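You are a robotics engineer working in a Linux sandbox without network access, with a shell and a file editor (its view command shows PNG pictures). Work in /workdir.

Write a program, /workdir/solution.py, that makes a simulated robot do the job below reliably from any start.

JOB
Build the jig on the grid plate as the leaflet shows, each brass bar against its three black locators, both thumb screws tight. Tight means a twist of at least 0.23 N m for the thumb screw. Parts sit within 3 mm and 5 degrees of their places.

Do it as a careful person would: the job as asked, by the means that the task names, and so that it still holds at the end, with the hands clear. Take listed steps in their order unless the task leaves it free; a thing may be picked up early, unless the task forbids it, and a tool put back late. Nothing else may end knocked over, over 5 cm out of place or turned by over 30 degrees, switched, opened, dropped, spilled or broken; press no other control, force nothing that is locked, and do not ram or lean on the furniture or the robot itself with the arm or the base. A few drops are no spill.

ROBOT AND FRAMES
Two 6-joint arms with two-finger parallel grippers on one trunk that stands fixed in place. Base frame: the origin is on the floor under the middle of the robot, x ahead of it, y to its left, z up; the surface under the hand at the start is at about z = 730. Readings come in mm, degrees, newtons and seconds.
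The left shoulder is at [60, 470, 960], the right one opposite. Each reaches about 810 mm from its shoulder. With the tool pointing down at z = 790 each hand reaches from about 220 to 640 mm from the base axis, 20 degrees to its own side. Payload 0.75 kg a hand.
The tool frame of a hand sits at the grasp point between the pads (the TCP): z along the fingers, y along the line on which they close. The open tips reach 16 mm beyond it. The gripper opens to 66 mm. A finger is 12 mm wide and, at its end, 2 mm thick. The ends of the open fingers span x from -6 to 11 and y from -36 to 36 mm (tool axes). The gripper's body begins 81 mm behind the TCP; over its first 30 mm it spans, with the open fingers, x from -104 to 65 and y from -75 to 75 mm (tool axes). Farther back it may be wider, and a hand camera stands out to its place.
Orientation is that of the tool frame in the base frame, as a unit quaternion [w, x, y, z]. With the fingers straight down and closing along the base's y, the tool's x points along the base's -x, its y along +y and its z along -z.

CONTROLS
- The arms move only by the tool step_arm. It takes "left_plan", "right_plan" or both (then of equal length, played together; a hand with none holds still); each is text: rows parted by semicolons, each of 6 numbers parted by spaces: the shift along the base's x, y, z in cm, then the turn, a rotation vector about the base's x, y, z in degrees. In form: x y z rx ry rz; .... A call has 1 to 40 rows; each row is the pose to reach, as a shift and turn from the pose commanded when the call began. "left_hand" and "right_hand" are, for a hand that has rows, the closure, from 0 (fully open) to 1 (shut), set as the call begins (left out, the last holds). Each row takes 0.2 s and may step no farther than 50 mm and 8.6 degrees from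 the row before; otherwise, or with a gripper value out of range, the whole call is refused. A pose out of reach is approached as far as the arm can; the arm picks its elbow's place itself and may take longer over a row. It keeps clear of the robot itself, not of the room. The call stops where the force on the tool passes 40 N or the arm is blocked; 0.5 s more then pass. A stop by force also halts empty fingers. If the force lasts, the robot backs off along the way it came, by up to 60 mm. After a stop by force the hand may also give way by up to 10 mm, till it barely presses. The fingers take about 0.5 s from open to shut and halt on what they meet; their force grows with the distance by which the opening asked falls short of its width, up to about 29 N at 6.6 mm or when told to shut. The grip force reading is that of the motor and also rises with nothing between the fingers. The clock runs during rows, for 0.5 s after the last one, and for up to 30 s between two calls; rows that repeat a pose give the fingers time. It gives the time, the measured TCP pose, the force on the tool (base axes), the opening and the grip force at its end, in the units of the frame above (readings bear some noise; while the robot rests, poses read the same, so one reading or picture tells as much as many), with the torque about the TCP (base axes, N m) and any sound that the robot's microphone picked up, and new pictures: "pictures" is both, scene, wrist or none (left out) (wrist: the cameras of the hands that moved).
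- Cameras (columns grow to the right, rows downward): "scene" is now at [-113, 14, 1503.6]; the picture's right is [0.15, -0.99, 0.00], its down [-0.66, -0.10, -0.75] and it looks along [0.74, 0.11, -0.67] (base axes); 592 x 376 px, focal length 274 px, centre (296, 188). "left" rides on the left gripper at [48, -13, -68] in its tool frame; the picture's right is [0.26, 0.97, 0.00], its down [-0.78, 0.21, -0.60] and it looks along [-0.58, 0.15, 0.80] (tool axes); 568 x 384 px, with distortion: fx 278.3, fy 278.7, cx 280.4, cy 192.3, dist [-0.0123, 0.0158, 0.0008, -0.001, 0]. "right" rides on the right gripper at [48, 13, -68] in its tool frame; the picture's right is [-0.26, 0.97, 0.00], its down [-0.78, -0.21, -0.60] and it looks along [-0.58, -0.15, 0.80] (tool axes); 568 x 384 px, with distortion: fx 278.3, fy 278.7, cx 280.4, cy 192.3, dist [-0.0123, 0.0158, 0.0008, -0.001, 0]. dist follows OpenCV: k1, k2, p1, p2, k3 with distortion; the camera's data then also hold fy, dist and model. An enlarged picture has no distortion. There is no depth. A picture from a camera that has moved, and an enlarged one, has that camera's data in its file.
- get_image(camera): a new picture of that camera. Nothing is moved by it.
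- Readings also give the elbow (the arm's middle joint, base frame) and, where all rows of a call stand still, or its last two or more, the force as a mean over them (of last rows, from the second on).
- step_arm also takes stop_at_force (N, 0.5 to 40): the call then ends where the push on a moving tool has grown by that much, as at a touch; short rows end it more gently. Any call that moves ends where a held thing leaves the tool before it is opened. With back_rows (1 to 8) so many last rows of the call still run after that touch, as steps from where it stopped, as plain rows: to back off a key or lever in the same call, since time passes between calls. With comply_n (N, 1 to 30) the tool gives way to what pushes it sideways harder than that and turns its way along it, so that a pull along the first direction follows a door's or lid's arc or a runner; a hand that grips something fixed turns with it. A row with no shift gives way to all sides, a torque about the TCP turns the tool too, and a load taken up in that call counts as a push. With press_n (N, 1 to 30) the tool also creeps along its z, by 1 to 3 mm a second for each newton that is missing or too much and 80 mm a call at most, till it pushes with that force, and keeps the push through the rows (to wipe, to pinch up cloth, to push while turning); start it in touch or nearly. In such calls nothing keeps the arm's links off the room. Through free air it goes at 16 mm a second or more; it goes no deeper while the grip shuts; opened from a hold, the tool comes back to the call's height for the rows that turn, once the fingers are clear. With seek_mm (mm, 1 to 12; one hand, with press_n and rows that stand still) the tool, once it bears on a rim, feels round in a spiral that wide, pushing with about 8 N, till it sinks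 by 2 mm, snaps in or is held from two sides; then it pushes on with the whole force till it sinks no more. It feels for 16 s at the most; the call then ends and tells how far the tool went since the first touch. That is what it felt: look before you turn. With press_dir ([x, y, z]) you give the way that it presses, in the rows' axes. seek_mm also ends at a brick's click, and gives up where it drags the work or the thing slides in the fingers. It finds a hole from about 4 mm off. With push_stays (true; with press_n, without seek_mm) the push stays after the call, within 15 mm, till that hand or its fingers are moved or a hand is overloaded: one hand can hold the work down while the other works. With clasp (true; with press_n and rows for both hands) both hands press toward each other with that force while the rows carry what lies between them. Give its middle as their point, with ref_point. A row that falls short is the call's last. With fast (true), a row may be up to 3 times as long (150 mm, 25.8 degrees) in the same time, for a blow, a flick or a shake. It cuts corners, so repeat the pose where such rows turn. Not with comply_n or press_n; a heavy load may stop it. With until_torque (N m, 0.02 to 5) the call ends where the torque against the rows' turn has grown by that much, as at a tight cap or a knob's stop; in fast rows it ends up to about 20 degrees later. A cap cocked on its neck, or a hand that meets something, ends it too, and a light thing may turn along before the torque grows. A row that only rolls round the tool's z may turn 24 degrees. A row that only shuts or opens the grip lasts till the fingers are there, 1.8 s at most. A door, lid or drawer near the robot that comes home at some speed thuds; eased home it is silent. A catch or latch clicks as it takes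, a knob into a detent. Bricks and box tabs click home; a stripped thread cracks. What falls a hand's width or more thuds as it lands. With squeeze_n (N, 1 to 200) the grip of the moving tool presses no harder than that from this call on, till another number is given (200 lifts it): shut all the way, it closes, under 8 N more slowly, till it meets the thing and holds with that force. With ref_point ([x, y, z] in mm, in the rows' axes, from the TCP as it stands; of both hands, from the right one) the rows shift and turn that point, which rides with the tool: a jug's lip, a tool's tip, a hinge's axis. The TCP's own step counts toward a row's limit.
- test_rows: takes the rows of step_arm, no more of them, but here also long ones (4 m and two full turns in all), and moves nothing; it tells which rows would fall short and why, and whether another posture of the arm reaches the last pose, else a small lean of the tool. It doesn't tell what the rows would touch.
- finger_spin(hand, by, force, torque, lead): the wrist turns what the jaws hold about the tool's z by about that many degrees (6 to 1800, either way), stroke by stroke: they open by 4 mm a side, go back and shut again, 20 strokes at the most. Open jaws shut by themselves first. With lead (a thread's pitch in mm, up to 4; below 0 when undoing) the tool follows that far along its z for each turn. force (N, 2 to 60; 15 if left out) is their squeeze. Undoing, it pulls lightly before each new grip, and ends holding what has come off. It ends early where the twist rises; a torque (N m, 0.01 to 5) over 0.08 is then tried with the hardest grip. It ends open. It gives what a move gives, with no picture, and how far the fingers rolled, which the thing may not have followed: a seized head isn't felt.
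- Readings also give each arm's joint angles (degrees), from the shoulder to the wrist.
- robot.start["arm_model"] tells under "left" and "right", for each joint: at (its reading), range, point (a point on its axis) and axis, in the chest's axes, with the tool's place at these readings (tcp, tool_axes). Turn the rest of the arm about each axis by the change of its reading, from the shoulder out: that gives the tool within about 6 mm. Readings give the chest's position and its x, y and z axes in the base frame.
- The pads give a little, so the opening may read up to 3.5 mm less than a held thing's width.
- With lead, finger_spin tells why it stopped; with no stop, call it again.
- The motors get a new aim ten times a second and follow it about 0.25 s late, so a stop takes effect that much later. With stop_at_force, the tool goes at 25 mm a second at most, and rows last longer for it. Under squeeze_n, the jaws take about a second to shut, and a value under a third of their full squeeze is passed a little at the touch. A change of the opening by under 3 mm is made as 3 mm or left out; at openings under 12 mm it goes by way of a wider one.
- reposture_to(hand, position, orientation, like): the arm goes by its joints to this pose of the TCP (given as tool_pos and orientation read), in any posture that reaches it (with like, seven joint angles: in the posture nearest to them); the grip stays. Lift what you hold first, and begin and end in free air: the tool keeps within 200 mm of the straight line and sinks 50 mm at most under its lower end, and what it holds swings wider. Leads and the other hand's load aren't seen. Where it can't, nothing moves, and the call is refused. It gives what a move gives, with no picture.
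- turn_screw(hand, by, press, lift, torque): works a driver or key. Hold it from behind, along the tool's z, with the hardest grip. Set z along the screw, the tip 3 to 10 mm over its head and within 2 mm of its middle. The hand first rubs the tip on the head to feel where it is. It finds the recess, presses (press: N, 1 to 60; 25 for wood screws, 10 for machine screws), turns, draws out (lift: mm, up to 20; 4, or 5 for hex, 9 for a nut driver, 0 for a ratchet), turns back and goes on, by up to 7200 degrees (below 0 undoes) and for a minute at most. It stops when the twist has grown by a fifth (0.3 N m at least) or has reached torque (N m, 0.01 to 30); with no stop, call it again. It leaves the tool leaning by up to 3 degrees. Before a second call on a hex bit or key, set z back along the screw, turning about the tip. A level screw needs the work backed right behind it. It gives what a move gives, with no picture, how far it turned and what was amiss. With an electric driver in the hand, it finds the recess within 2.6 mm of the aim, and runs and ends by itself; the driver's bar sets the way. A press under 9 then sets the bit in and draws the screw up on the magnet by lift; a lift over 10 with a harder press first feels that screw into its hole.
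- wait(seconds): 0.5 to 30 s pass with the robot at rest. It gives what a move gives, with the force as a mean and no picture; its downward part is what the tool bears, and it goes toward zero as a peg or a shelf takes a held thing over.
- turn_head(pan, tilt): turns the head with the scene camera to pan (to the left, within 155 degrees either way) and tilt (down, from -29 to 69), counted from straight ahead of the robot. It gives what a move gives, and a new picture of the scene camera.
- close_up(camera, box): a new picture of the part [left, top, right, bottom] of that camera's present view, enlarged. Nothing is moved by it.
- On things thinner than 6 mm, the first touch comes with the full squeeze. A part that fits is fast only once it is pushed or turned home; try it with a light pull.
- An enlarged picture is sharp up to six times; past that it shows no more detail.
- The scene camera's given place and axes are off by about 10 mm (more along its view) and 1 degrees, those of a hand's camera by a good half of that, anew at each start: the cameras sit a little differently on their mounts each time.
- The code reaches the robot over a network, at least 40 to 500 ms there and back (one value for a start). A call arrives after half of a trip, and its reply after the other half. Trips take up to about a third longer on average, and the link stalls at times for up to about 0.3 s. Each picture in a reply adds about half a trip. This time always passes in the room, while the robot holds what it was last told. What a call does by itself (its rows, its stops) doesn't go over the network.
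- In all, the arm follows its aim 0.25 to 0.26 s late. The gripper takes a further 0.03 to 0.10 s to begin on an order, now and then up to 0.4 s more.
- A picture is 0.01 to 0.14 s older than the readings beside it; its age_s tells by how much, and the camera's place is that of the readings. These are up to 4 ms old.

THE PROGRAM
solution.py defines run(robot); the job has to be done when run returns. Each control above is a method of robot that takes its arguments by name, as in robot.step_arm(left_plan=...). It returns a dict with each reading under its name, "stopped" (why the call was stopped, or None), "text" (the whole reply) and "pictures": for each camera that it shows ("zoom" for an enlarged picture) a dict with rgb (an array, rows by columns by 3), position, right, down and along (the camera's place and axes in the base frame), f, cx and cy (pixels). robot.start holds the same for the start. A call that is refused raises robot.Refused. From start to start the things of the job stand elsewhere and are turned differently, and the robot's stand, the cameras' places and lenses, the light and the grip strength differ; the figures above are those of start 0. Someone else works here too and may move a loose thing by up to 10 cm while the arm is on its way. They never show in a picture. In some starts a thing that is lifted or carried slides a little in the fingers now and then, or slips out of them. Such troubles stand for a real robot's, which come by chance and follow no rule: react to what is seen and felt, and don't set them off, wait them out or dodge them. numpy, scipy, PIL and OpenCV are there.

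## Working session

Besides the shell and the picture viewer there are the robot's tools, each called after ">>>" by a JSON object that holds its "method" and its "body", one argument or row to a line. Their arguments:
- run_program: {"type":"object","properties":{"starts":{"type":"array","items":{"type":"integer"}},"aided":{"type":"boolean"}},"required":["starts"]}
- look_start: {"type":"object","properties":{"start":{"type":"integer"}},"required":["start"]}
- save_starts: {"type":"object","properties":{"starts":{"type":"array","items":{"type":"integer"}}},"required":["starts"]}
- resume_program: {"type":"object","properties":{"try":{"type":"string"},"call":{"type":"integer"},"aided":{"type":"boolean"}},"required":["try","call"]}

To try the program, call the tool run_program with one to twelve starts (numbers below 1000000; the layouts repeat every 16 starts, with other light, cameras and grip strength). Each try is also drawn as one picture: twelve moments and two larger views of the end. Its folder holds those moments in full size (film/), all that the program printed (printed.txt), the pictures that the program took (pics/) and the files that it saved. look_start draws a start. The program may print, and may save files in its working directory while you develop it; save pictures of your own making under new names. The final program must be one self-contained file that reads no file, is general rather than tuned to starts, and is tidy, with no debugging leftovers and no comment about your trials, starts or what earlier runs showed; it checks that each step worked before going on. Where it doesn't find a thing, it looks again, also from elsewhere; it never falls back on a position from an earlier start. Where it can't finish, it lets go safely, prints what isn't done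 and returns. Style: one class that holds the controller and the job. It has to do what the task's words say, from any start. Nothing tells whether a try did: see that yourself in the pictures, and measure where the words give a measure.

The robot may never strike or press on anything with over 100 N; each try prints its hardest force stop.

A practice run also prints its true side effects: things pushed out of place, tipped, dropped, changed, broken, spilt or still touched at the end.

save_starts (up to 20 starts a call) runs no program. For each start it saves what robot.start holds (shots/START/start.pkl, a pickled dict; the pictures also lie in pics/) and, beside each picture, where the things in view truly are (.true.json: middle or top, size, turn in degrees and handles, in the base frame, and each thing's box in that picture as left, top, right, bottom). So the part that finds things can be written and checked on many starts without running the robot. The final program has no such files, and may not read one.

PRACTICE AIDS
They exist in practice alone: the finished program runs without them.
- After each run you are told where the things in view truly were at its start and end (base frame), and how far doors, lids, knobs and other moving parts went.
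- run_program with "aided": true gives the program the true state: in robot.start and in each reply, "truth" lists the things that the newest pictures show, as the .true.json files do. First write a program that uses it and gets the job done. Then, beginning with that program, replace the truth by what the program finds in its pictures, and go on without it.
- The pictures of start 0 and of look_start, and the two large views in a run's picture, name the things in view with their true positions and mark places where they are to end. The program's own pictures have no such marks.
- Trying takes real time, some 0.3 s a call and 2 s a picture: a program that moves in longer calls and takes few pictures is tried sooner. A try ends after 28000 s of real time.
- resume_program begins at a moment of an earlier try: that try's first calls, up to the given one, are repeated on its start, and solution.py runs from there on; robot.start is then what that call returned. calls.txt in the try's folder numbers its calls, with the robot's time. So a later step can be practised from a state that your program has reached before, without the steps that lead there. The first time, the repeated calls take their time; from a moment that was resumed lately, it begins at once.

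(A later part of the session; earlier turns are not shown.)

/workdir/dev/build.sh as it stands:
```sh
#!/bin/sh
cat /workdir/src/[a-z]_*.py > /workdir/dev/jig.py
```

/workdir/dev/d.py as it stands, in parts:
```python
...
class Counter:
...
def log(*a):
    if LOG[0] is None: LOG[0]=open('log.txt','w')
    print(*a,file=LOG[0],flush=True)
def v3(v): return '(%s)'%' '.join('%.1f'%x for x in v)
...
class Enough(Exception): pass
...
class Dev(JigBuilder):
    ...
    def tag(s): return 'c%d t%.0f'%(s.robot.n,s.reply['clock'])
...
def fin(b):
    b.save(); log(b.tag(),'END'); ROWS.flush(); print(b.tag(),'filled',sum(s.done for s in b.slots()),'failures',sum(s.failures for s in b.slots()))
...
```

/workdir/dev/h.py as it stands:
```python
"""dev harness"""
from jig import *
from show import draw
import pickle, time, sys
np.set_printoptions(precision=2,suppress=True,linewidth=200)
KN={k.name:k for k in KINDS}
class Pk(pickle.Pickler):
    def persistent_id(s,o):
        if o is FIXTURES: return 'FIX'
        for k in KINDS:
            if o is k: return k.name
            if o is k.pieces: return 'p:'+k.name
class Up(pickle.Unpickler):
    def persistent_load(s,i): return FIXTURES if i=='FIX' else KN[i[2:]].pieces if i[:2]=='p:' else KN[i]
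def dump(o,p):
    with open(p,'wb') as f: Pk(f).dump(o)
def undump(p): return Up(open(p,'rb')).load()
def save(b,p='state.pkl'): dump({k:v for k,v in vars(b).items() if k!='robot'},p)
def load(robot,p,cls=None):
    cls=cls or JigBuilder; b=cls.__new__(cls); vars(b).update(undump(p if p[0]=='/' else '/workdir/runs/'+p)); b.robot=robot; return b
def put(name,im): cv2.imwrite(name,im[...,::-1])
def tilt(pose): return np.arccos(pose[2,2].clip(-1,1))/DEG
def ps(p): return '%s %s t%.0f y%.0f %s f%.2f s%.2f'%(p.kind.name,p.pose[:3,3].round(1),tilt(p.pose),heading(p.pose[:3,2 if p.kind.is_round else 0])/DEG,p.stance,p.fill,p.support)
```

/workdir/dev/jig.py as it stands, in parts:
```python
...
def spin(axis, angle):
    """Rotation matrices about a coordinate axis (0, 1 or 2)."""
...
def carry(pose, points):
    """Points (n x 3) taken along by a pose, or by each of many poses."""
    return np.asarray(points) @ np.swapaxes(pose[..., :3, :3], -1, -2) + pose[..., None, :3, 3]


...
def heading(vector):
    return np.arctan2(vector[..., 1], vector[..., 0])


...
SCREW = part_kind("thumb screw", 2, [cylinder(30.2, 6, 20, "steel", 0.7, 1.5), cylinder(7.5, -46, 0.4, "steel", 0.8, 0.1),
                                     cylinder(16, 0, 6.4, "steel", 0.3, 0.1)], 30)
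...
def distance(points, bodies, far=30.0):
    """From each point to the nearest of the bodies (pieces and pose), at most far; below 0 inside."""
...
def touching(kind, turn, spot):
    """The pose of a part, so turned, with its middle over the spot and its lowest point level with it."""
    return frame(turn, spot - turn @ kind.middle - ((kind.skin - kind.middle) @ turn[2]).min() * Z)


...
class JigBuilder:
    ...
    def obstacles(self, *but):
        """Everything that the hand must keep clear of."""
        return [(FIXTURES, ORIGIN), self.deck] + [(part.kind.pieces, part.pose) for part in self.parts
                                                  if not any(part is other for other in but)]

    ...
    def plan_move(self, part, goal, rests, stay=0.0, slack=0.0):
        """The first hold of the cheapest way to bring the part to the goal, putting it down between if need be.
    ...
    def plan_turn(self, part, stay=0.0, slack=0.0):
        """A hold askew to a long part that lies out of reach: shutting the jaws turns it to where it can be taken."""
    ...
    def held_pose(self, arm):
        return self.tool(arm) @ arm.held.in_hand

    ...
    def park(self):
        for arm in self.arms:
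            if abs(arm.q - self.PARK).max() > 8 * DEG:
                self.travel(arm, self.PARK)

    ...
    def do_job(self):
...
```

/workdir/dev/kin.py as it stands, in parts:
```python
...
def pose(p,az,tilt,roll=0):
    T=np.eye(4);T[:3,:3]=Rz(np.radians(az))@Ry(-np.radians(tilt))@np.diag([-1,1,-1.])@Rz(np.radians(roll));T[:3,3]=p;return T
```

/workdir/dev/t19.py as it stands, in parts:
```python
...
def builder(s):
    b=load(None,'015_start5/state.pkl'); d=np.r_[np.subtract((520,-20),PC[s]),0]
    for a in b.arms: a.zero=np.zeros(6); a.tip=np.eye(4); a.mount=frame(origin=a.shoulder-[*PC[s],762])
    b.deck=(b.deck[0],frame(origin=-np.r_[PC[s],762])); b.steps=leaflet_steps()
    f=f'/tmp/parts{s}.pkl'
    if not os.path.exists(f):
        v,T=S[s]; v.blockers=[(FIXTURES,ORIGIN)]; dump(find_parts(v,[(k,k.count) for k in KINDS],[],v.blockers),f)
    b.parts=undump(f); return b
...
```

```bash
cd /workdir/dev && export OMP_NUM_THREADS=1 && cat > t56.py <<'E'
from t19 import *
b=builder(11); rng=np.random.default_rng(int(sys.argv[1]))
for kind,side in ((BAR,1),(STRAP,1),(STRAP,2)):
  for k in range(5):
    slot=b.steps[3 if kind is BAR else 4][0]; p=[p for p in b.parts if p.kind is kind][0]; old=p.pose
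    for _ in range(100):
        spot=np.r_[rng.uniform(-90,150),rng.uniform(-350,350),-20]; pose=touching(kind,spin(2,rng.uniform(0,6.3))@spin(0,side*90*DEG),spot)
        if distance(carry(pose,kind.skin)+2*Z,b.obstacles(p)).min()>1: break
    p.pose=pose; txt='%s side%d %s y%d:'%(kind.name,side,spot.round(),heading(pose[:3,0])/DEG); rests={}; t=time.time()
    for j in range(6):
        for sl in (0,1.5,3.5):
            plan=b.plan_move(p,slot,rests,0,sl) or b.plan_turn(p,0,sl)
            if plan: break
        if plan is None: txt+=' NONE'; break
        if plan.goal is slot: txt+=' direct%.0f'%plan.cost; break
        if plan.goal is None: txt+=' turn'; p.pose=plan.turned; continue
        g=plan.goal; txt+=' via%.0f(%s t%.0f sl%s)'%(plan.cost,g.stance,tilt(g.pose),sl)
        mid=carry(g.pose,[kind.middle])[0]
        if g.stance=='falling':
            h=heading(g.pose[:3,0]) ; p.pose=touching(kind,spin(2,h),np.r_[mid[:2],-32])
        else: p.pose=g.pose
    print(txt,'%.0fs'%(time.time()-t),flush=True); p.pose=old
E
(python t56.py 1 > /tmp/a.txt 2>&1 & python t56.py 2 > /tmp/b.txt 2>&1; wait); cat /tmp/a.txt /tmp/b.txt
```

```text
brass bar side1 [ 138. -132.  -20.] y152: turn via11(falling t52 sl0) direct5 4s
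brass bar side1 [  99. -216.  -20.] y-70: turn via9(falling t52 sl0) via4(level t0 sl0) direct0 8s
brass bar side1 [117. 264. -20.] y170: via10(falling t52 sl0) direct0 3s
brass bar side1 [ 141. -245.  -20.] y174: via10(falling t52 sl0) direct5 3s
brass bar side1 [  76. -225.  -20.] y143: via9(falling t52 sl0) via4(level t0 sl0) direct0 6s
strap side1 [118.  92. -20.] y-67: via11(falling t52 sl0) direct1 4s
strap side1 [  77. -260.  -20.] y135: via9(falling t52 sl0) via6(level t0 sl0) direct1 8s
strap side1 [142. -69. -20.] y106: turn via11(falling t52 sl0) direct8 5s
strap side1 [ 127. -338.  -20.] y109: via11(falling t52 sl0) via6(level t0 sl0) direct1 9s
strap side1 [ 150. -166.  -20.] y-53: turn via9(falling t52 sl0) direct8 6s
strap side2 [113. 307. -20.] y8: via9(falling t76 sl0) direct1 2s
strap side2 [ 108. -307.  -20.] y33: turn turn via10(falling t76 sl0) direct4 8s
strap side2 [132.  86. -20.] y42: NONE 5s
strap side2 [ 65. 313. -20.] y126: via7(falling t76 sl0) direct1 2s
strap side2 [  91. -304.  -20.] y59: via8(falling t76 sl0) direct4 2s
brass bar side1 [ 62. 327. -20.] y-113: via9(falling t52 sl0) direct0 3s
brass bar side1 [  77. -275.  -20.] y37: via9(falling t52 sl0) via4(level t0 sl0) direct0 6s
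brass bar side1 [ 109. -273.  -20.] y20: via9(falling t52 sl0) via4(level t0 sl0) direct0 6s
brass bar side1 [146. -38. -20.] y114: NONE 3s
brass bar side1 [108.  33. -20.] y-73: turn via10(falling t52 sl0) direct0 4s
strap side1 [ 142. -319.  -20.] y-41: via9(falling t52 sl0) direct8 4s
strap side1 [ 106. -268.  -20.] y-10: via9(falling t52 sl0) direct8 4s
strap side1 [ 76. 274. -20.] y87: via9(falling t52 sl0) direct1 4s
strap side1 [141. 147. -20.] y-93: turn via9(falling t52 sl0) direct1 5s
strap side1 [ 138. -243.  -20.] y-173: via11(falling t52 sl0) direct4 4s
strap side2 [ 87. 268. -20.] y40: via8(falling t76 sl0) direct1 2s
strap side2 [ 141. -340.  -20.] y-75: turn via5(falling t76 sl0) direct4 4s
strap side2 [ 85. 286. -20.] y97: via5(falling t76 sl0) direct1 2s
strap side2 [  89. -320.  -20.] y-107: via8(falling t76 sl0) direct3 2s
strap side2 [ 144. -108.  -20.] y-117: via8(falling t76 sl0) direct4 2s
```

```bash
cd /workdir/dev && cat >> d.py <<'E'
class Chaos(Dev):
    """practice only: lets parts go on purpose while carrying, to exercise the recovery"""
    limit=2500; most=45; armed=False
    def hover_over(s,arm,goal,look=True):
        k=arm.held.kind; n=s.drops.get(k.name,0)
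        p=.2 if k.is_round and k is not SCREW else .75*(n<3)
        s.armed=look and s.rng.random()<p
        if s.armed: s.drops[k.name]=n+1
        try: return super().hover_over(arm,goal,look)
        finally: s.armed=False
    def send(s,arm,aims,opening=None,**k):
        if s.armed and arm.held and len(aims)>6:
            s.armed=False; i=int(s.rng.integers(1,len(aims)-3)); aims=list(aims)
            super().send(arm,aims[:i]); log('  ',s.tag(),'DROP',arm.held.kind.name,v3(s.held_pose(arm)[:3,3]))
            super().send(arm,aims[i:i+3],arm.opening+7)
            return super().send(arm,aims[i+3:],0,**k)
        return super().send(arm,aims,opening,**k)
    def tighten(s,slot): s.park()
    def fill(s,slot):
        if slot.failures>7: raise Enough()
        return super().fill(slot)
def chaos(robot):
    b=Chaos(Counter(robot)); b.rng=np.random.default_rng(int(abs(robot.start['left_tool_pos'][0])*10)); b.drops={}
    try: b.do_job()
    except Enough: print('ENOUGH')
    finally: fin(b); print(b.drops)
E
cd /workdir && sh dev/build.sh && cat > solution.py <<'E'
import sys; sys.path.insert(0,'/workdir/dev')
from d import *
def run(robot): chaos(robot)
E
python -c "import solution"; rm -f rows.txt
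```

```text
(no output)
```

>>> {"method": "run_program", "body": {
  "starts": [3,5,7,15],
  "aided": true
}}

```text
start 3: the program ran to its end; ended at 2429 s after 947 calls; force stops 0; side effects: grid screw on the floor; picture: runs/031_start3/film.png
truly, at the start (base frame, mm): rest pad middle [360.0, 44.0, 742.0], turned -10.0 degrees; rest pad middle [395.0, 197.0, 742.0], turned 92.0 degrees; locator middle [521.0, 170.0, 763.0], turned -90.0 degrees; locator middle [403.0, 253.0, 749.0], turned 9.0 degrees; locator middle [488.0, 311.0, 761.0], turned 167.0 degrees; heel post middle [400.0, 144.0, 750.0], turned -30.0 degrees; brass bar middle [624.0, 190.0, 750.0], turned -90.0 degrees; strap clamp middle [633.0, 300.0, 748.0], turned -129.0 degrees; rest pad middle [428.0, -359.0, 754.0], turned -71.0 degrees; rest pad middle [408.0, -82.0, 742.0], turned 80.0 degrees; locator middle [375.0, -223.0, 744.0], turned -99.0 degrees; locator middle [521.0, -270.0, 763.0], turned -90.0 degrees; locator middle [521.0, -330.0, 763.0], turned -90.0 degrees; heel post middle [388.0, -385.0, 750.0], turned 30.0 degrees; brass bar middle [624.0, -230.0, 750.0], turned -90.0 degrees; strap clamp middle [677.0, -304.0, 748.0], turned 66.0 degrees
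truly, at the end (base frame, mm): locator middle [489.0, 10.0, 769.0], turned -145.0 degrees; locator middle [549.0, 10.0, 769.0], turned 5.0 degrees; locator middle [579.0, 40.0, 769.0], turned 121.0 degrees; heel post middle [519.0, 100.0, 770.0], turned -123.0 degrees; brass bar middle [515.0, -80.0, 782.0], turned -90.0 degrees; strap clamp middle [519.0, -110.0, 796.0], turned 90.0 degrees; locator middle [489.0, -50.0, 769.0], turned 115.0 degrees; locator middle [549.0, -50.0, 769.0], turned -8.0 degrees; locator middle [579.0, -81.0, 769.0], turned -137.0 degrees; heel post middle [519.0, -140.0, 770.0], turned 46.0 degrees; brass bar middle [515.0, 40.0, 782.0], turned -90.0 degrees; strap clamp middle [520.0, 69.0, 796.0], turned 90.0 degrees; datum ball middle [459.0, -20.0, 774.0], turned -29.0 degrees; setting post middle [579.0, -20.0, 776.0], turned -166.0 degrees; thumb screw middle [519.0, -110.0, 794.0], turned 110.0 degrees
the pad is not held well
the locator is not held well
the locator is not held well
the right arm was stopped in row 6 (right hand): the held thing left the tool; the commanded pose is now the measured one
the heel post is not held well
the brass bar is not held well
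the left arm was stopped in row 8 (left hand): the held thing left the tool; the commanded pose is now the measured one
the brass bar is not held well
the brass bar is not held well
the brass bar is not where it was
the strap is not held well
the left arm was stopped in row 5 (left hand): the held thing left the tool; the commanded pose is now the measured one
the strap is not held well
the strap is not held well
the thumb screw is not held well
the thumb screw is not held well
the thumb screw is not held well
no loose thumb screw is seen
no loose thumb screw is seen
no loose thumb screw is seen
no loose thumb screw is seen
no loose thumb screw is seen
no loose thumb screw is seen
ENOUGH
c947 t2427 filled 19 failures 23
{'pad': 1, 'locator': 2, 'heel post': 1, 'brass bar': 3, 'strap': 3, 'thumb screw': 3}

start 5: the program ran to its end; ended at 1578 s after 664 calls; force stops 0; side effects: none; picture: runs/031_start5/film.png
truly, at the start (base frame, mm): rest pad middle [459.0, 170.0, 756.0], turned -90.0 degrees; rest pad middle [384.0, 54.0, 742.0], turned 177.0 degrees; locator middle [521.0, 170.0, 763.0], turned -90.0 degrees; locator middle [489.0, 230.0, 763.0], turned 127.0 degrees; locator middle [521.0, 290.0, 763.0], turned -90.0 degrees; heel post middle [394.0, 284.0, 750.0], turned 91.0 degrees; brass bar middle [624.0, 190.0, 750.0], turned -90.0 degrees; strap clamp middle [656.0, 299.0, 748.0], turned -108.0 degrees; rest pad middle [388.0, -373.0, 742.0], turned -60.0 degrees; rest pad middle [479.0, -428.0, 742.0], turned -86.0 degrees; locator middle [521.0, -210.0, 763.0], turned -90.0 degrees; locator middle [403.0, -249.0, 749.0], turned -106.0 degrees; locator middle [521.0, -330.0, 763.0], turned -90.0 degrees; heel post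 middle [375.0, -184.0, 750.0], turned 169.0 degrees; brass bar middle [624.0, -230.0, 750.0], turned -90.0 degrees; strap clamp middle [681.0, -320.0, 748.0], turned 31.0 degrees
truly, at the end (base frame, mm): locator middle [489.0, 10.0, 769.0], turned 148.0 degrees; locator middle [549.0, 10.0, 769.0], turned 157.0 degrees; locator middle [579.0, 40.0, 769.0], turned -81.0 degrees; heel post middle [519.0, 100.0, 770.0], turned -77.0 degrees; brass bar middle [515.0, 40.0, 782.0], turned -90.0 degrees; strap clamp middle [519.0, -110.0, 796.0], turned -89.0 degrees; rest pad middle [549.0, -80.0, 762.0], turned -167.0 degrees; locator middle [489.0, -50.0, 769.0], turned -27.0 degrees; locator middle [549.0, -50.0, 769.0], turned 81.0 degrees; locator middle [579.0, -80.0, 769.0], turned 10.0 degrees; brass bar middle [515.0, -80.0, 782.0], turned -90.0 degrees; strap clamp middle [518.0, 70.0, 796.0], turned 90.0 degrees; datum ball middle [459.0, -20.0, 774.0], turned -1.0 degrees; setting post middle [579.0, -20.0, 776.0], turned -122.0 degrees; thumb screw middle [519.0, 70.0, 794.0], turned -122.0 degrees; thumb screw middle [519.0, -110.0, 794.0], turned 82.0 degrees
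the pad is not held well
the pad is not held well
the fingers did not get round the pad
the pad is not held well
the locator is not held well
the right arm was stopped in row 13 (right hand): the held thing left the tool; the commanded pose is now the measured one
the locator is not held well
the brass bar is not held well
the strap is not held well
the strap is not held well
the strap is not held well
the thumb screw is not held well
the thumb screw is not held well
the thumb screw is not held well
c664 t1577 filled 20 failures 16
{'pad': 3, 'locator': 2, 'brass bar': 1, 'strap': 3, 'thumb screw': 3}

start 7: the program ran to its end; ended at 2184 s after 865 calls; force stops 2, the hardest at 48 N; side effects: none; picture: runs/031_start7/film.png
truly, at the start (base frame, mm): rest pad middle [452.0, 344.0, 742.0], turned 66.0 degrees; rest pad middle [474.0, 441.0, 742.0], turned 144.0 degrees; locator middle [571.0, 220.0, 763.0], turned -90.0 degrees; locator middle [453.0, 274.0, 749.0], turned 32.0 degrees; locator middle [571.0, 340.0, 763.0], turned -90.0 degrees; heel post middle [418.0, 42.0, 750.0], turned -48.0 degrees; brass bar middle [674.0, 240.0, 750.0], turned -90.0 degrees; strap clamp middle [763.0, 309.0, 748.0], turned -17.0 degrees; rest pad middle [418.0, -359.0, 742.0], turned 21.0 degrees; rest pad middle [449.0, -16.0, 742.0], turned 91.0 degrees; locator middle [461.0, -179.0, 749.0], turned 120.0 degrees; locator middle [571.0, -220.0, 763.0], turned -90.0 degrees; locator middle [460.0, -338.0, 746.0], turned -91.0 degrees; heel post middle [530.0, -380.0, 750.0], turned 103.0 degrees; brass bar middle [674.0, -180.0, 750.0], turned -90.0 degrees; strap clamp middle [735.0, -275.0, 748.0], turned 114.0 degrees
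truly, at the end (base frame, mm): locator middle [539.0, 61.0, 769.0], turned -156.0 degrees; locator middle [600.0, 60.0, 769.0], turned 103.0 degrees; locator middle [630.0, 90.0, 769.0], turned -135.0 degrees; heel post middle [570.0, 150.0, 770.0], turned -45.0 degrees; brass bar middle [566.0, 90.0, 782.0], turned 90.0 degrees; strap clamp middle [569.0, 120.0, 796.0], turned 90.0 degrees; rest pad middle [599.0, -29.0, 762.0], turned -46.0 degrees; locator middle [539.0, 1.0, 769.0], turned 174.0 degrees; locator middle [599.0, 1.0, 769.0], turned -54.0 degrees; locator middle [629.0, -30.0, 769.0], turned 129.0 degrees; brass bar middle [566.0, -29.0, 782.0], turned -90.0 degrees; strap clamp middle [568.0, -59.0, 796.0], turned -90.0 degrees; datum ball middle [509.0, 31.0, 774.0], turned 1.0 degrees; setting post middle [629.0, 31.0, 776.0], turned -138.0 degrees; thumb screw middle [569.0, 121.0, 794.0], turned -67.0 degrees; thumb screw middle [569.0, -59.0, 794.0], turned -135.0 degrees
the pad is not held well
the fingers did not get round the pad
while clearing the hand: the right arm was stopped in row 1 (right hand): the force on the tool passed its limit at 40 N (the readings are from after the stop); the commanded pose is now the measured one
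the right arm was stopped in row 5 (right hand): the force on the tool passed its limit at 48 N (the readings are from after the stop); the commanded pose is now the measured one
the pad is not held well
the left arm was stopped in row 6 (left hand): the held thing left the tool; the commanded pose is now the measured one
the right arm was stopped in row 6 (right hand): the held thing left the tool; the commanded pose is now the measured one
the brass bar is not held well
the brass bar is not held well
the brass bar is not held well
the strap is not held well
the strap is not held well
the strap is not held well
the thumb screw is not held well
the thumb screw is not held well
the thumb screw is not held well
c865 t2181 filled 20 failures 15
{'pad': 1, 'brass bar': 3, 'strap': 3, 'thumb screw': 3}

start 15: the program ran to its end; ended at 1325 s after 443 calls; force stops 0; side effects: grid pad on the floor; picture: runs/031_start15/film.png
truly, at the start (base frame, mm): rest pad middle [427.0, 354.0, 742.0], turned 66.0 degrees; rest pad middle [426.0, 242.0, 742.0], turned -164.0 degrees; locator middle [571.0, 220.0, 763.0], turned -90.0 degrees; locator middle [571.0, 280.0, 763.0], turned -90.0 degrees; locator middle [571.0, 340.0, 763.0], turned -90.0 degrees; heel post middle [538.0, 390.0, 762.0], turned 138.0 degrees; brass bar middle [674.0, 240.0, 750.0], turned -90.0 degrees; strap clamp middle [740.0, 306.0, 748.0], turned -29.0 degrees; rest pad middle [463.0, -215.0, 742.0], turned 124.0 degrees; rest pad middle [382.0, -200.0, 742.0], turned 75.0 degrees; locator middle [429.0, -162.0, 744.0], turned 95.0 degrees; locator middle [571.0, -220.0, 763.0], turned -90.0 degrees; locator middle [460.0, -264.0, 746.0], turned 92.0 degrees; heel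 post middle [439.0, 34.0, 750.0], turned 172.0 degrees; brass bar middle [674.0, -180.0, 750.0], turned -90.0 degrees; strap clamp middle [747.0, -292.0, 748.0], turned 121.0 degrees
truly, at the end (base frame, mm): locator middle [571.0, 220.0, 763.0], turned -90.0 degrees; locator middle [571.0, 280.0, 763.0], turned -90.0 degrees; locator middle [571.0, 340.0, 763.0], turned -90.0 degrees; heel post middle [538.0, 390.0, 762.0], turned 138.0 degrees; brass bar middle [674.0, 240.0, 750.0], turned -90.0 degrees; strap clamp middle [740.0, 306.0, 748.0], turned -29.0 degrees; locator middle [429.0, -162.0, 744.0], turned 95.0 degrees; locator middle [571.0, -220.0, 763.0], turned -90.0 degrees; locator middle [460.0, -264.0, 746.0], turned 92.0 degrees; heel post middle [439.0, 34.0, 750.0], turned 172.0 degrees; brass bar middle [674.0, -180.0, 750.0], turned -90.0 degrees; strap clamp middle [747.0, -292.0, 748.0], turned 121.0 degrees; datum ball middle [457.0, 145.0, 754.0], turned 179.0 degrees; setting post middle [429.0, -304.0, 756.0], turned 34.0 degrees; thumb screw middle [510.0, 494.0, 741.0], turned -130.0 degrees; thumb screw middle [536.0, -360.0, 746.0], turned -15.0 degrees
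the pad is not held well
the left arm was stopped in row 13 (left hand): the held thing left the tool; the commanded pose is now the measured one
the pad is not held well
the right arm was stopped in row 6 (right hand): the held thing left the tool; the commanded pose is now the measured one
the pad is not held well
no loose pad is seen
no loose pad is seen
no loose pad is seen
no loose pad is seen
no loose pad is seen
no loose pad is seen
ENOUGH
c443 t1323 filled 3 failures 11
{'pad': 3}
```

```bash
cd /workdir && grep -n -E "DROP|FAILED|STOP|REACH" runs/031_start15/log.txt | cut -c1-170; echo; grep -n -E "DROP|FAILED|STOP|REACH" runs/031_start3/log.txt | cut -c1-170
```

```text
47:   c97 t208 DROP pad (-57.2 113.8 71.2)
48:c99 t211 FAILED the pad is not held well
58:      c117 t265 STOP the left arm was stopped in row 13 (left hand): the held thing left the tool; the commande
59:c117 t265 FAILED the left arm was stopped in row 13 (left hand): the held thing left the tool; the commanded pose is now the measured one
67:   c131 t305 DROP pad (-206.0 -252.1 42.4)
68:c133 t308 FAILED the pad is not held well
83:      c161 t387 STOP the right arm was stopped in row 6 (right hand): the held thing left the tool; the command
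84:c161 t387 FAILED the right arm was stopped in row 6 (right hand): the held thing left the tool; the commanded pose is now the measured one
94:   c180 t432 DROP pad (-85.1 163.7 68.2)
95:c182 t435 FAILED the pad is not held well
118:c260 t681 FAILED no loose pad is seen
123:c292 t790 FAILED no loose pad is seen
128:c326 t918 FAILED no loose pad is seen
135:c368 t1073 FAILED no loose pad is seen
141:c403 t1204 FAILED no loose pad is seen
146:c435 t1318 FAILED no loose pad is seen

45:   c80 t182 DROP pad (-159.3 65.3 27.9)
46:c82 t186 FAILED the pad is not held well
83:   c174 t376 DROP locator (12.0 -302.0 66.8)
84:c176 t380 FAILED the locator is not held well
103:   c211 t466 DROP locator (-0.6 91.6 65.9)
104:c213 t469 FAILED the locator is not held well
137:      c286 t659 STOP the right arm was stopped in row 6 (right hand): the held thing left the tool; the command
138:c286 t659 FAILED the right arm was stopped in row 6 (right hand): the held thing left the tool; the commanded pose is now the measured one
176:   c362 t840 DROP heel post (-64.0 136.1 60.8)
177:c364 t843 FAILED the heel post is not held well
204:   c423 t981 DROP brass bar (101.1 211.4 10.3)
205:c425 t984 FAILED the brass bar is not held well
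215:      c442 t1028 STOP the left arm was stopped in row 8 (left hand): the held thing left the tool; the commanded
216:c442 t1028 FAILED the left arm was stopped in row 8 (left hand): the held thing left the tool; the commanded pose is now the measured one
224:   c458 t1066 DROP brass bar (-31.1 112.5 40.0)
225:c460 t1071 FAILED the brass bar is not held well
235:   c477 t1121 DROP brass bar (-202.4 72.4 48.7)
236:c479 t1124 FAILED the brass bar is not held well
244:c490 t1156 FAILED the brass bar is not where it was
275:   c546 t1293 DROP strap (100.2 280.9 41.7)
276:c548 t1297 FAILED the strap is not held well
287:      c564 t1334 STOP the left arm was stopped in row 5 (left hand): the held thing left the tool; the commanded
288:c564 t1334 FAILED the left arm was stopped in row 5 (left hand): the held thing left the tool; the commanded pose is now the measured one
298:   c580 t1366 DROP strap (59.8 -137.9 50.3)
299:c582 t1369 FAILED the strap is not held well
311:   c598 t1406 DROP strap (-54.8 -125.8 108.4)
312:c600 t1409 FAILED the strap is not held well
353:   c671 t1588 DROP thumb screw (-117.4 348.1 81.0)
354:c673 t1593 FAILED the thumb screw is not held well
368:   c690 t1632 DROP thumb screw (-60.2 161.8 116.8)
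369:c692 t1636 FAILED the thumb screw is not held well
380:   c708 t1664 DROP thumb screw (0.4 -280.7 89.9)
381:c710 t1668 FAILED the thumb screw is not held well
405:c777 t1877 FAILED no loose thumb screw is seen
414:c811 t1997 FAILED no loose thumb screw is seen
422:c842 t2090 FAILED no loose thumb screw is seen
430:c873 t2187 FAILED no loose thumb screw is seen
439:c905 t2296 FAILED no loose thumb screw is seen
448:c939 t2422 FAILED no loose thumb screw is seen
```

```bash
cd /workdir && grep -n -E "DROP|FAILED|STOP|REACH" runs/031_start5/log.txt | cut -c1-170; echo; grep -n -E "DROP|FAILED|STOP|REACH" runs/031_start7/log.txt | cut -c1-170
```

```text
53:   c92 t205 DROP pad (-162.0 -340.5 48.1)
54:c94 t209 FAILED the pad is not held well
64:   c111 t248 DROP pad (-215.0 -251.0 50.5)
65:c113 t252 FAILED the pad is not held well
74:      c124 t287 REACH
75:      c125 t288 REACH
76:      c126 t289 REACH
77:      c127 t290 REACH
78:      c128 t290 REACH
79:      c129 t291 REACH
80:      c130 t292 REACH
81:      c131 t293 REACH
82:c131 t293 FAILED the fingers did not get round the pad
83:      c133 t295 REACH
92:   c147 t334 DROP pad (-201.5 -281.0 16.5)
93:c149 t337 FAILED the pad is not held well
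112:   c185 t414 DROP locator (57.7 130.2 59.4)
113:c187 t416 FAILED the locator is not held well
148:      c255 t580 STOP the right arm was stopped in row 13 (right hand): the held thing left the tool; the comman
149:c255 t580 FAILED the right arm was stopped in row 13 (right hand): the held thing left the tool; the commanded pose is now the measured one
159:   c271 t621 DROP locator (71.7 -140.2 73.1)
160:c273 t624 FAILED the locator is not held well
229:   c420 t967 DROP brass bar (92.3 174.3 51.5)
230:c422 t970 FAILED the brass bar is not held well
263:   c479 t1106 DROP strap (52.1 149.3 49.3)
264:c481 t1108 FAILED the strap is not held well
276:   c496 t1142 DROP strap (-3.1 76.9 107.1)
277:c498 t1144 FAILED the strap is not held well
287:   c513 t1176 DROP strap (15.6 -40.0 61.1)
288:c515 t1178 FAILED the strap is not held well
342:   c580 t1401 DROP thumb screw (-34.6 222.4 118.5)
343:c582 t1404 FAILED the thumb screw is not held well
357:   c597 t1436 DROP thumb screw (29.6 204.5 115.1)
358:c599 t1438 FAILED the thumb screw is not held well
370:   c612 t1463 DROP thumb screw (25.6 -206.5 104.8)
371:c614 t1466 FAILED the thumb screw is not held well

38:   c65 t160 DROP pad (-90.6 -360.2 65.9)
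39:c67 t165 FAILED the pad is not held well
52:c83 t219 FAILED the fingers did not get round the pad
53:      c84 t220 STOP the right arm was stopped in row 1 (right hand): the force on the tool passed its limit at
73:      c119 t320 STOP the right arm was stopped in row 5 (right hand): the force on the tool passed its limit at
74:c119 t320 FAILED the right arm was stopped in row 5 (right hand): the force on the tool passed its limit at 48 N (the readings are from after the stop); the commanded 
86:c137 t378 FAILED the pad is not held well
176:      c374 t953 STOP the left arm was stopped in row 6 (left hand): the held thing left the tool; the commanded
177:c374 t953 FAILED the left arm was stopped in row 6 (left hand): the held thing left the tool; the commanded pose is now the measured one
204:      c431 t1091 STOP the right arm was stopped in row 6 (right hand): the held thing left the tool; the command
205:c431 t1091 FAILED the right arm was stopped in row 6 (right hand): the held thing left the tool; the commanded pose is now the measured one
232:   c483 t1237 DROP brass bar (-3.9 51.2 77.0)
233:c485 t1240 FAILED the brass bar is not held well
243:   c504 t1291 DROP brass bar (-5.7 88.1 51.3)
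244:c506 t1295 FAILED the brass bar is not held well
258:   c540 t1382 DROP brass bar (-157.4 -76.0 48.4)
259:c542 t1386 FAILED the brass bar is not held well
300:   c635 t1622 DROP strap (189.1 282.6 12.8)
301:c637 t1626 FAILED the strap is not held well
313:   c652 t1664 DROP strap (53.9 209.9 70.6)
314:c654 t1668 FAILED the strap is not held well
330:   c674 t1725 DROP strap (5.0 -90.2 104.0)
331:c676 t1728 FAILED the strap is not held well
370:   c756 t1920 DROP thumb screw (5.8 283.9 120.8)
371:c758 t1923 FAILED the thumb screw is not held well
385:   c774 t1971 DROP thumb screw (-163.7 227.4 70.0)
386:c776 t1974 FAILED the thumb screw is not held well
398:   c793 t2008 DROP thumb screw (31.8 -308.9 87.5)
399:c795 t2012 FAILED the thumb screw is not held well
```

```bash
cd /workdir && sed -n 40,120p runs/031_start15/log.txt | cut -c1-150; echo ------; sed -n 378,405p runs/031_start3/log.txt | cut -c1-150
```

```text
   c86 t178 entered after 24
   c90 t186 look pad [ 30.3 -60.3   0.3] t0 y22 seated f0.32 s0.79 d (0.3 -0.3 0.3) 0.6s
c90 t186 FILL pad (-30.0 60.0 0.0)
   plan left c1.5 tilt35 az-76 op40 direct 1.1s
   c92 t196 look pad [-142.8  212.1  -20. ] t0 y134 level f0.72 s0.80 d (0.4 -0.0 0.0) 0.6s
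   plan left c1.9 tilt35 az-76 op40 direct 1.2s
   c96 t206 hand s0.74 w20.3 (-0.3 -0.5 0.3) 0.4deg
   c97 t208 DROP pad (-57.2 113.8 71.2)
c99 t211 FAILED the pad is not held well
c107 t217 survey 7.8s 20
      pad [-43.9  98.   11.2] t91 y-48 askew f0.39 s0.64
c107 t217 FILL pad (-30.0 60.0 0.0)
   c107 t217 seek pad (-39.9 93.5 11.1)
   c108 t232 look pad [-44.5  98.4  11. ] t89 y-50 askew f0.41 s0.58 d (-0.4 0.4 0.1) 2.2s
   plan left c7.2 tilt11 az-56 op40 via (-185.0 249.0 -21.0)askew 9.2s
   c109 t248 look pad [-43.4  97.5  10.9] t89 y-48 askew f0.40 s0.83 d (1.1 -1.0 -0.1) 0.6s
   plan left c7.8 tilt11 az-57 op40 via (-185.0 249.0 -21.0)askew 0.5s
   c116 t261 hand s0.60 w20.7 (0.2 0.2 0.1) 0.4deg
      c117 t265 STOP the left arm was stopped in row 13 (left hand): the held thing left the tool; the commande
c117 t265 FAILED the left arm was stopped in row 13 (left hand): the held thing left the tool; the commanded pose is now the measured one
c125 t270 survey 7.9s 20
      pad [-165.4  216.7  -21. ] t90 y68 askew f0.80 s0.88
c125 t270 FILL pad (-30.0 -60.0 0.0)
   plan right c8.3 tilt50 az-49 op40 via (-215.0 -291.0 -21.0)askew 9.6s
   c126 t293 look pad [-189.6 -230.4  -20. ] t180 y-46 inverted f0.57 s0.82 d (-1.5 -1.1 -0.0) 0.6s
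   plan right c8.6 tilt50 az-49 op40 via (-215.0 -291.0 -21.0)askew 0.6s
   c130 t302 hand s0.45 w20.7 (1.7 -0.6 -0.2) 1.0deg
   c131 t305 DROP pad (-206.0 -252.1 42.4)
c133 t308 FAILED the pad is not held well
c141 t314 survey 7.3s 20
      pad [-235.7 -227.2  -20. ] t180 y-36 inverted f0.72 s0.79
c141 t314 FILL pad (-30.0 -60.0 0.0)
   c141 t314 seek pad (-235.7 -227.2 -26.0)
   c142 t327 look pad [-234.6 -227.   -20. ] t180 y23 inverted f0.62 s0.70 d (-0.0 -0.0 0.0) 0.4s
   plan right c8.3 tilt50 az116 op40 via (-215.0 -291.0 -21.0)askew 9.8s
   c143 t342 look pad [-236.4 -225.7  -20. ] t180 y-34 inverted f0.93 s0.74 d (-1.7 1.3 -0.0) 0.6s
   plan right c8.6 tilt50 az118 op40 via (-215.0 -291.0 -21.0)askew 0.6s
   c148 t353 hand s0.48 w20.7 (-0.6 -0.2 -0.1) 0.4deg
   c149 t359 hand s0.79 w20.7 (-0.1 1.8 -0.5) 1.1deg
   c154 t368 look pad [-212.  -289.2  -21. ] t90 y89 askew f0.89 s0.63 d (2.3 0.2 0.6) 0.5s
   plan right c2.7 tilt35 az-86 op40 direct 0.4s
   c155 t374 look pad [-208.8 -291.   -21.1] t89 y89 askew f0.89 s0.57 d (3.2 -1.8 -0.1) 2.1s
   plan right c2.7 tilt34 az-86 op40 direct 0.4s
      c161 t387 STOP the right arm was stopped in row 6 (right hand): the held thing left the tool; the command
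c161 t387 FAILED the right arm was stopped in row 6 (right hand): the held thing left the tool; the commanded pose is now the measured one
c169 t392 survey 7.5s 20
      pad [-225.9 -270.8  -21. ] t89 y137 askew f0.86 s0.86
c169 t392 FILL pad (-30.0 60.0 0.0)
   c169 t392 seek pad (-163.2 222.3 -21.0)
   c170 t406 look pad [-164.8  215.6  -21. ] t90 y66 askew f0.85 s0.65 d (-0.0 -0.0 -0.0) 0.7s
   plan left c2.3 tilt35 az-113 op40 direct 0.7s
   c171 t412 look pad [-164.5  217.2  -21.1] t89 y68 askew f0.91 s0.56 d (0.3 1.6 -0.1) 2.7s
   plan left c2.8 tilt34 az-110 op40 direct 0.7s
   c179 t428 hand s0.58 w20.7 (2.2 -1.0 -0.6) 1.5deg
   c180 t432 DROP pad (-85.1 163.7 68.2)
c182 t435 FAILED the pad is not held well
c190 t441 survey 10.6s 19
c190 t441 FILL pad (-30.0 60.0 0.0)
   c190 t441 seek pad (-230.3 -266.7 -20.9)
   c191 t457 look pad [-227.1 -268.8  -21.1] t87 y136 askew f0.95 s0.75 d (-0.0 0.0 -0.0) 0.6s
   plan right c7.3 tilt23 az141 op40 via (-215.0 -21.0 -21.0)askew 11.5s
   c192 t473 look pad [-228.2 -271.3  -21.1] t90 y138 askew f0.95 s0.62 d (-1.1 -2.5 0.0) 0.6s
   plan right c7.6 tilt20 az140 op40 via (-215.0 -21.0 -21.0)askew 0.6s
   c196 t482 hand s0.79 w20.7 (1.5 1.7 -0.8) 0.3deg
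   c197 t485 hand s0.71 w20.7 (0.1 -0.2 -0.1) 0.3deg
   c205 t498 look pad [-218.6  -19.2  -21.3] t89 y90 askew f0.89 s0.66 d (-2.4 1.0 1.3) 0.7s
   plan left c2.5 tilt34 az-94 op40 direct 0.7s
   c207 t508 look pad [-215.4  -20.3  -21.5] t88 y89 askew f0.90 s0.56 d (3.2 -1.1 -0.2) 2.7s
   plan left c2.7 tilt33 az-95 op40 direct 0.7s
   c211 t520 hand s0.66 w20.7 (-0.3 -0.7 -0.2) 1.6deg
   c212 t524 hand s0.58 w20.7 (1.7 0.2 -0.8) 1.9deg
   c218 t534 hand s0.49 w20.7 (0.5 0.1 0.0) 0.2deg
   c226 t547 entered after 14
   c230 t554 look pad [-30.1  60.3  -0. ] t0 y156 seated f0.17 s0.79 d (-0.1 0.3 -0.0) 0.8s
c230 t554 FILL pad (-30.0 -60.0 0.0)
   c230 t554 seek pad (0.0 -350.0 -20.0)
   c239 t586 look pad [29.3 63.  24. ] t180 y-12 inverted f0.51 s0.65 d (-9.9 16.3 3.1) 0.8s
   c250 t640 look pad [ 23.  -50.4  22.9] t89 y-18 askew f0.35 s0.79 d (0.1 -0.1 0.0) 0.7s
c260 t681 FAILED no loose pad is seen
c268 t686 survey 10.3s 19
c268 t686 FILL pad (-30.0 -60.0 0.0)
------
   plan right c0.9 tilt44 az81 op48 direct 0.8s
   c707 t1662 hand s0.70 w28.9 (0.4 -0.7 -1.1) 0.7deg
   c708 t1664 DROP thumb screw (0.4 -280.7 89.9)
c710 t1668 FAILED the thumb screw is not held well
      in_place True strap [ 0.5 89.7 28. ] t0 y90 level f0.77 s0.72
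      in_place True strap [  1.3 -90.4  28. ] t0 y89 level f0.69 s0.76
c717 t1672 survey 1.9s 19
      thumb screw [  88.3 -268.4    0. ] t180 y66 inverted f0.47 s0.59
      in_place True brass bar [-3.5 59.8 12. ] t0 y0 level f0.59 s0.68
      in_place True brass bar [ -3.5 -59.5  12. ] t0 y0 level f0.87 s0.87
c717 t1672 FILL thumb screw (0.0 -90.0 40.0)
   c717 t1672 seek thumb screw (88.3 -268.4 -13.0)
   c718 t1680 look thumb screw [  88.7 -268.2   -0. ] t180 y-149 inverted f0.88 s0.59 d (0.0 0.0 0.0) 0.9s
   plan right c5.4 tilt50 az78 op48 via (-191.3 -244.0 -18.0)askew 8.0s
   c719 t1696 look thumb screw [  88.9 -267.7    0. ] t180 y-69 inverted f0.88 s0.55 d (0.2 0.5 0.0) 3.3s
   plan right c6.1 tilt50 az85 op48 via (-191.3 -244.0 -18.0)askew 0.7s
   c725 t1712 hand s0.50 w28.7 (0.3 -0.2 -1.6) 2.4deg
   c726 t1718 hand s0.38 w28.7 (-0.7 1.9 -0.5) 0.7deg
   c732 t1730 look thumb screw [-192.  -243.1  -18.9] t78 y-60 askew f0.20 s0.55 d (-0.9 0.5 -1.4) 2.9s
   plan right c0.1 tilt19 az129 op48 direct 0.7s
   c733 t1736 look thumb screw [-191.9 -243.6  -18.9] t78 y-59 askew f0.93 s0.68 d (0.1 -0.5 -0.0) 0.6s
   plan right c0.6 tilt18 az126 op48 direct 0.6s
   c738 t1748 hand s0.76 w28.6 (0.1 -0.0 -0.1) 0.4deg
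   c739 t1752 hand s0.74 w28.6 (-0.0 -0.1 -0.2) 0.7deg
   c745 t1761 entered after 6
c752 t1775 FILL thumb screw (0.0 90.0 40.0)
   c752 t1775 seek thumb screw (0.0 350.0 -20.0)
c777 t1877 FAILED no loose thumb screw is seen
```

```bash
cd /workdir && sed -n 36,100p runs/031_start7/log.txt | cut -c1-170; echo ------; sed -n 62,92p runs/031_start5/log.txt | cut -c1-150; cat dev/km.py
```

```text
   plan right c2.3 tilt40 az72 op40 direct 0.9s
   c64 t157 hand s0.49 w20.5 (3.7 -0.4 -0.1) 2.1deg
   c65 t160 DROP pad (-90.6 -360.2 65.9)
c67 t165 FAILED the pad is not held well
c75 t172 survey 6.6s 20
      pad [ -91.6 -337.7   -8.3] t93 y126 askew f0.57 s0.75
c75 t172 FILL pad (30.0 -60.0 0.0)
   c75 t172 seek pad (-95.2 -332.8 -8.6)
   c76 t186 look pad [ -90.  -340.5   -6.8] t102 y123 askew f0.66 s0.56 d (-0.0 -0.0 -0.6) 2.2s
   plan None 0.3s
   turn None
   plan right c14.2 tilt20 az30 op34 via (-182.0 -260.2 -21.0)askew 9.4s
   c77 t204 look pad [ -91.3 -337.8   -8.8] t90 y126 askew f0.55 s0.65 d (-1.3 2.7 -2.1) 0.7s
   plan right c17.7 tilt27 az84 op29 via (-185.0 -249.0 -21.0)askew 0.5s
   c78 t210 look pad [ -91.9 -336.3   -9.2] t86 y127 askew f0.48 s0.64 d (-0.6 1.5 -0.4) 0.6s
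   plan right c13.4 tilt30 az91 op29 via (-185.0 -249.0 -21.0)askew 0.4s
c83 t219 FAILED the fingers did not get round the pad
      c84 t220 STOP the right arm was stopped in row 1 (right hand): the force on the tool passed its limit at
c93 t228 survey 6.4s 20
      pad [ -90.4 -336.2   -8.6] t90 y118 askew f0.28 s0.63
      locator [-106.2 -371.9  -15.9] t95 y-178 askew f0.68 s0.83
c93 t228 FILL pad (-30.0 60.0 0.0)
   plan left c1.5 tilt35 az17 op40 direct 1.2s
   c94 t243 look pad [-117.1  314.5  -20. ] t0 y73 level f0.68 s0.86 d (0.1 0.3 -0.0) 0.6s
   plan left c1.9 tilt35 az17 op40 direct 1.2s
   c101 t258 hand s0.62 w20.5 (1.5 -1.4 0.7) 0.9deg
   c102 t262 hand s0.53 w20.5 (-0.3 0.6 -0.8) 0.8deg
   c108 t272 entered after 6
   c112 t280 look pad [-29.9  60.1  -0. ] t0 y145 seated f0.23 s0.62 d (0.1 0.1 -0.0) 0.6s
c112 t280 FILL pad (-30.0 -60.0 0.0)
   c112 t280 seek pad (-93.3 -331.0 -8.6)
   c114 t289 look pad [ -92.8 -336.    -9.1] t86 y120 askew f0.72 s0.64 d (0.0 -0.0 0.0) 0.6s
   plan right c12.9 tilt29 az85 op29 via (-185.0 -261.0 -21.0)askew 11.2s
   c115 t306 look pad [ -90.6 -336.    -9. ] t90 y119 askew f0.50 s0.49 d (2.2 0.1 0.1) 2.2s
   plan right c16.7 tilt31 az49 op34 via (-185.0 -261.0 -21.0)askew 0.5s
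   c116 t311 look pad [ -90.2 -336.3   -8.8] t89 y119 askew f0.34 s0.50 d (0.5 -0.4 0.2) 2.3s
   plan right c17.7 tilt34 az49 op29 via (-185.0 -261.0 -21.0)askew 0.5s
      c119 t320 STOP the right arm was stopped in row 5 (right hand): the force on the tool passed its limit at
c119 t320 FAILED the right arm was stopped in row 5 (right hand): the force on the tool passed its limit at 48 N (the readings are from after the stop); the commanded pos
c128 t327 survey 7.7s 20
      pad [ -91.3 -338.9   -5.1] t114 y97 askew f0.51 s0.45
c128 t327 FILL pad (-30.0 -60.0 0.0)
   c128 t327 seek pad (-92.0 -333.5 -7.5)
   c129 t342 look pad [ -88.9 -336.8   -2.6] t103 y115 askew f0.63 s0.55 d (0.0 -0.3 0.5) 2.1s
   plan right c10.1 tilt17 az17 op40 via (-185.0 -276.0 -21.0)askew 9.3s
   c130 t360 look pad [ -89.9 -334.7   -8.3] t90 y118 askew f0.63 s0.67 d (-1.0 2.1 -5.7) 0.6s
   plan right c17.1 tilt31 az69 op40 via (-185.0 -276.0 -21.0)askew 0.5s
   c131 t364 look pad [ -90.4 -334.7   -8.9] t89 y117 askew f0.43 s0.48 d (-0.5 -0.0 -0.6) 2.3s
   plan right c13.8 tilt33 az68 op40 via (-185.0 -276.0 -21.0)askew 0.5s
   c137 t378 hand s0.26 w21.3 (1.3 2.4 -1.0) 3.1deg
c137 t378 FAILED the pad is not held well
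c154 t401 survey 8.6s 20
      pad [-180.1 -274.2  -21. ] t90 y141 askew f0.85 s0.87
c154 t401 FILL pad (30.0 -60.0 0.0)
   c154 t401 seek pad (-184.8 -270.5 -21.0)
   c155 t417 look pad [-178.4 -274.2  -21. ] t90 y141 askew f0.91 s0.53 d (0.0 0.0 0.0) 2.7s
   plan right c2.8 tilt40 az-37 op40 direct 0.5s
   c156 t425 look pad [-178.9 -274.6  -21.1] t89 y141 askew f0.90 s0.54 d (-0.5 -0.3 -0.1) 2.6s
   plan right c3.1 tilt39 az-41 op40 direct 0.4s
   c161 t439 hand s0.64 w20.5 (-1.1 -1.9 -1.4) 0.5deg
   c162 t443 hand s0.48 w20.5 (0.2 0.1 0.5) 1.5deg
   c168 t455 entered after 6
   c173 t464 look pad [ 29.9 -60.2  -0.1] t0 y-1 seated f0.12 s0.71 d (-0.1 -0.2 -0.1) 0.7s
c173 t464 FILL pad (-30.0 -60.0 0.0)
   c173 t464 seek pad (-120.6 -46.1 -14.0)
------
   plan right c3.6 tilt31 az66 op40 direct 0.7s
   c110 t246 hand s0.69 w20.4 (0.0 1.7 -0.9) 0.4deg
   c111 t248 DROP pad (-215.0 -251.0 50.5)
c113 t252 FAILED the pad is not held well
c121 t258 survey 8.2s 20
      pad [-211.5 -273.8  -20. ] t180 y-99 inverted f0.69 s0.79
c121 t258 FILL pad (-30.0 -60.0 0.0)
   c121 t258 seek pad (-211.5 -273.8 -26.0)
   c122 t271 look pad [-211.3 -274.4  -20. ] t180 y-32 inverted f0.66 s0.76 d (-0.0 0.0 0.0) 0.4s
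   plan right c8.4 tilt40 az-48 op40 via (-188.0 -279.8 -21.0)askew 11.2s
   c123 t285 look pad [-211.8 -274.3  -20.1] t180 y-28 inverted f0.76 s0.61 d (-0.5 0.1 -0.0) 0.2s
   plan right c8.7 tilt40 az-46 op40 via (-188.0 -279.8 -21.0)askew 0.9s
      c124 t287 REACH
      c125 t288 REACH
      c126 t289 REACH
      c127 t290 REACH
      c128 t290 REACH
      c129 t291 REACH
      c130 t292 REACH
      c131 t293 REACH
c131 t293 FAILED the fingers did not get round the pad
      c133 t295 REACH
c140 t298 survey 8.0s 20
c140 t298 FILL pad (-30.0 -60.0 0.0)
   c140 t298 seek pad (-211.5 -273.8 -26.0)
   c141 t310 look pad [-211.1 -273.9  -20. ] t180 y-87 inverted f0.62 s0.76 d (-0.0 -0.0 0.0) 0.3s
   plan right c8.4 tilt40 az-86 op40 via (-188.0 -279.8 -21.0)askew 9.5s
   c142 t323 look pad [-211.5 -273.8  -20.1] t180 y-39 inverted f0.75 s0.63 d (-0.4 0.1 -0.0) 0.2s
   plan right c8.6 tilt40 az-86 op40 via (-188.0 -279.8 -21.0)askew 0.8s
   c146 t332 hand s0.72 w20.7 (-0.6 0.0 -1.8) 1.9deg
   c147 t334 DROP pad (-201.5 -281.0 16.5)
import sys,glob,cv2,numpy as np
# km.py RUN cols scale call...   montage of k-pictures
run,cols,sc=sys.argv[1],int(sys.argv[2]),float(sys.argv[3]); ims=[]
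for c in sys.argv[4:]:
    r,c=c.split(':') if ':' in c else (run,c)
    for f in sorted(glob.glob('/workdir/runs/%s/k%04d_*.jpg'%(r,int(c)))):
        im=cv2.resize(cv2.imread(f)[::-1,::-1],(int(852*sc),int(576*sc)),interpolation=cv2.INTER_AREA); cv2.putText(im,f.split('/')[-1][1:-4],(3,14),0,.45,(0,255,255),1); ims.append(im)
while len(ims)%cols: ims.append(ims[0]*0)
cv2.imwrite('/workdir/pics/a.png',np.vstack([np.hstack(ims[i:i+cols]) for i in range(0,len(ims),cols)]))
```

```bash
cd /workdir && ls runs/031_start5 | grep -v -E "^(k|s|v)[0-9]" ; sed -n 122,134p runs/031_start5/calls.txt | cut -c1-420; grep -l REACH runs/0*/log.txt | xargs grep -c REACH
```

```text
calls.txt
film
film.png
log.txt
pics
printed.txt
rows.txt
solution.py
122 270.6 s step_arm
123 285.1 s step_arm
124 287.2 s step_arm
125 288.0 s step_arm
126 288.8 s step_arm
127 289.6 s step_arm
128 290.4 s step_arm
129 291.2 s step_arm
130 292.0 s step_arm
131 292.8 s step_arm
132 294.2 s step_arm
133 295.0 s step_arm
134 298.2 s step_arm
runs/028_start7/log.txt:3
runs/031_start5/log.txt:9
```

```bash
cd /workdir && python dev/km.py 031_start7 3 0.6 76 77 78 114 115 116 129 131 137
```

```text
(no output)
```

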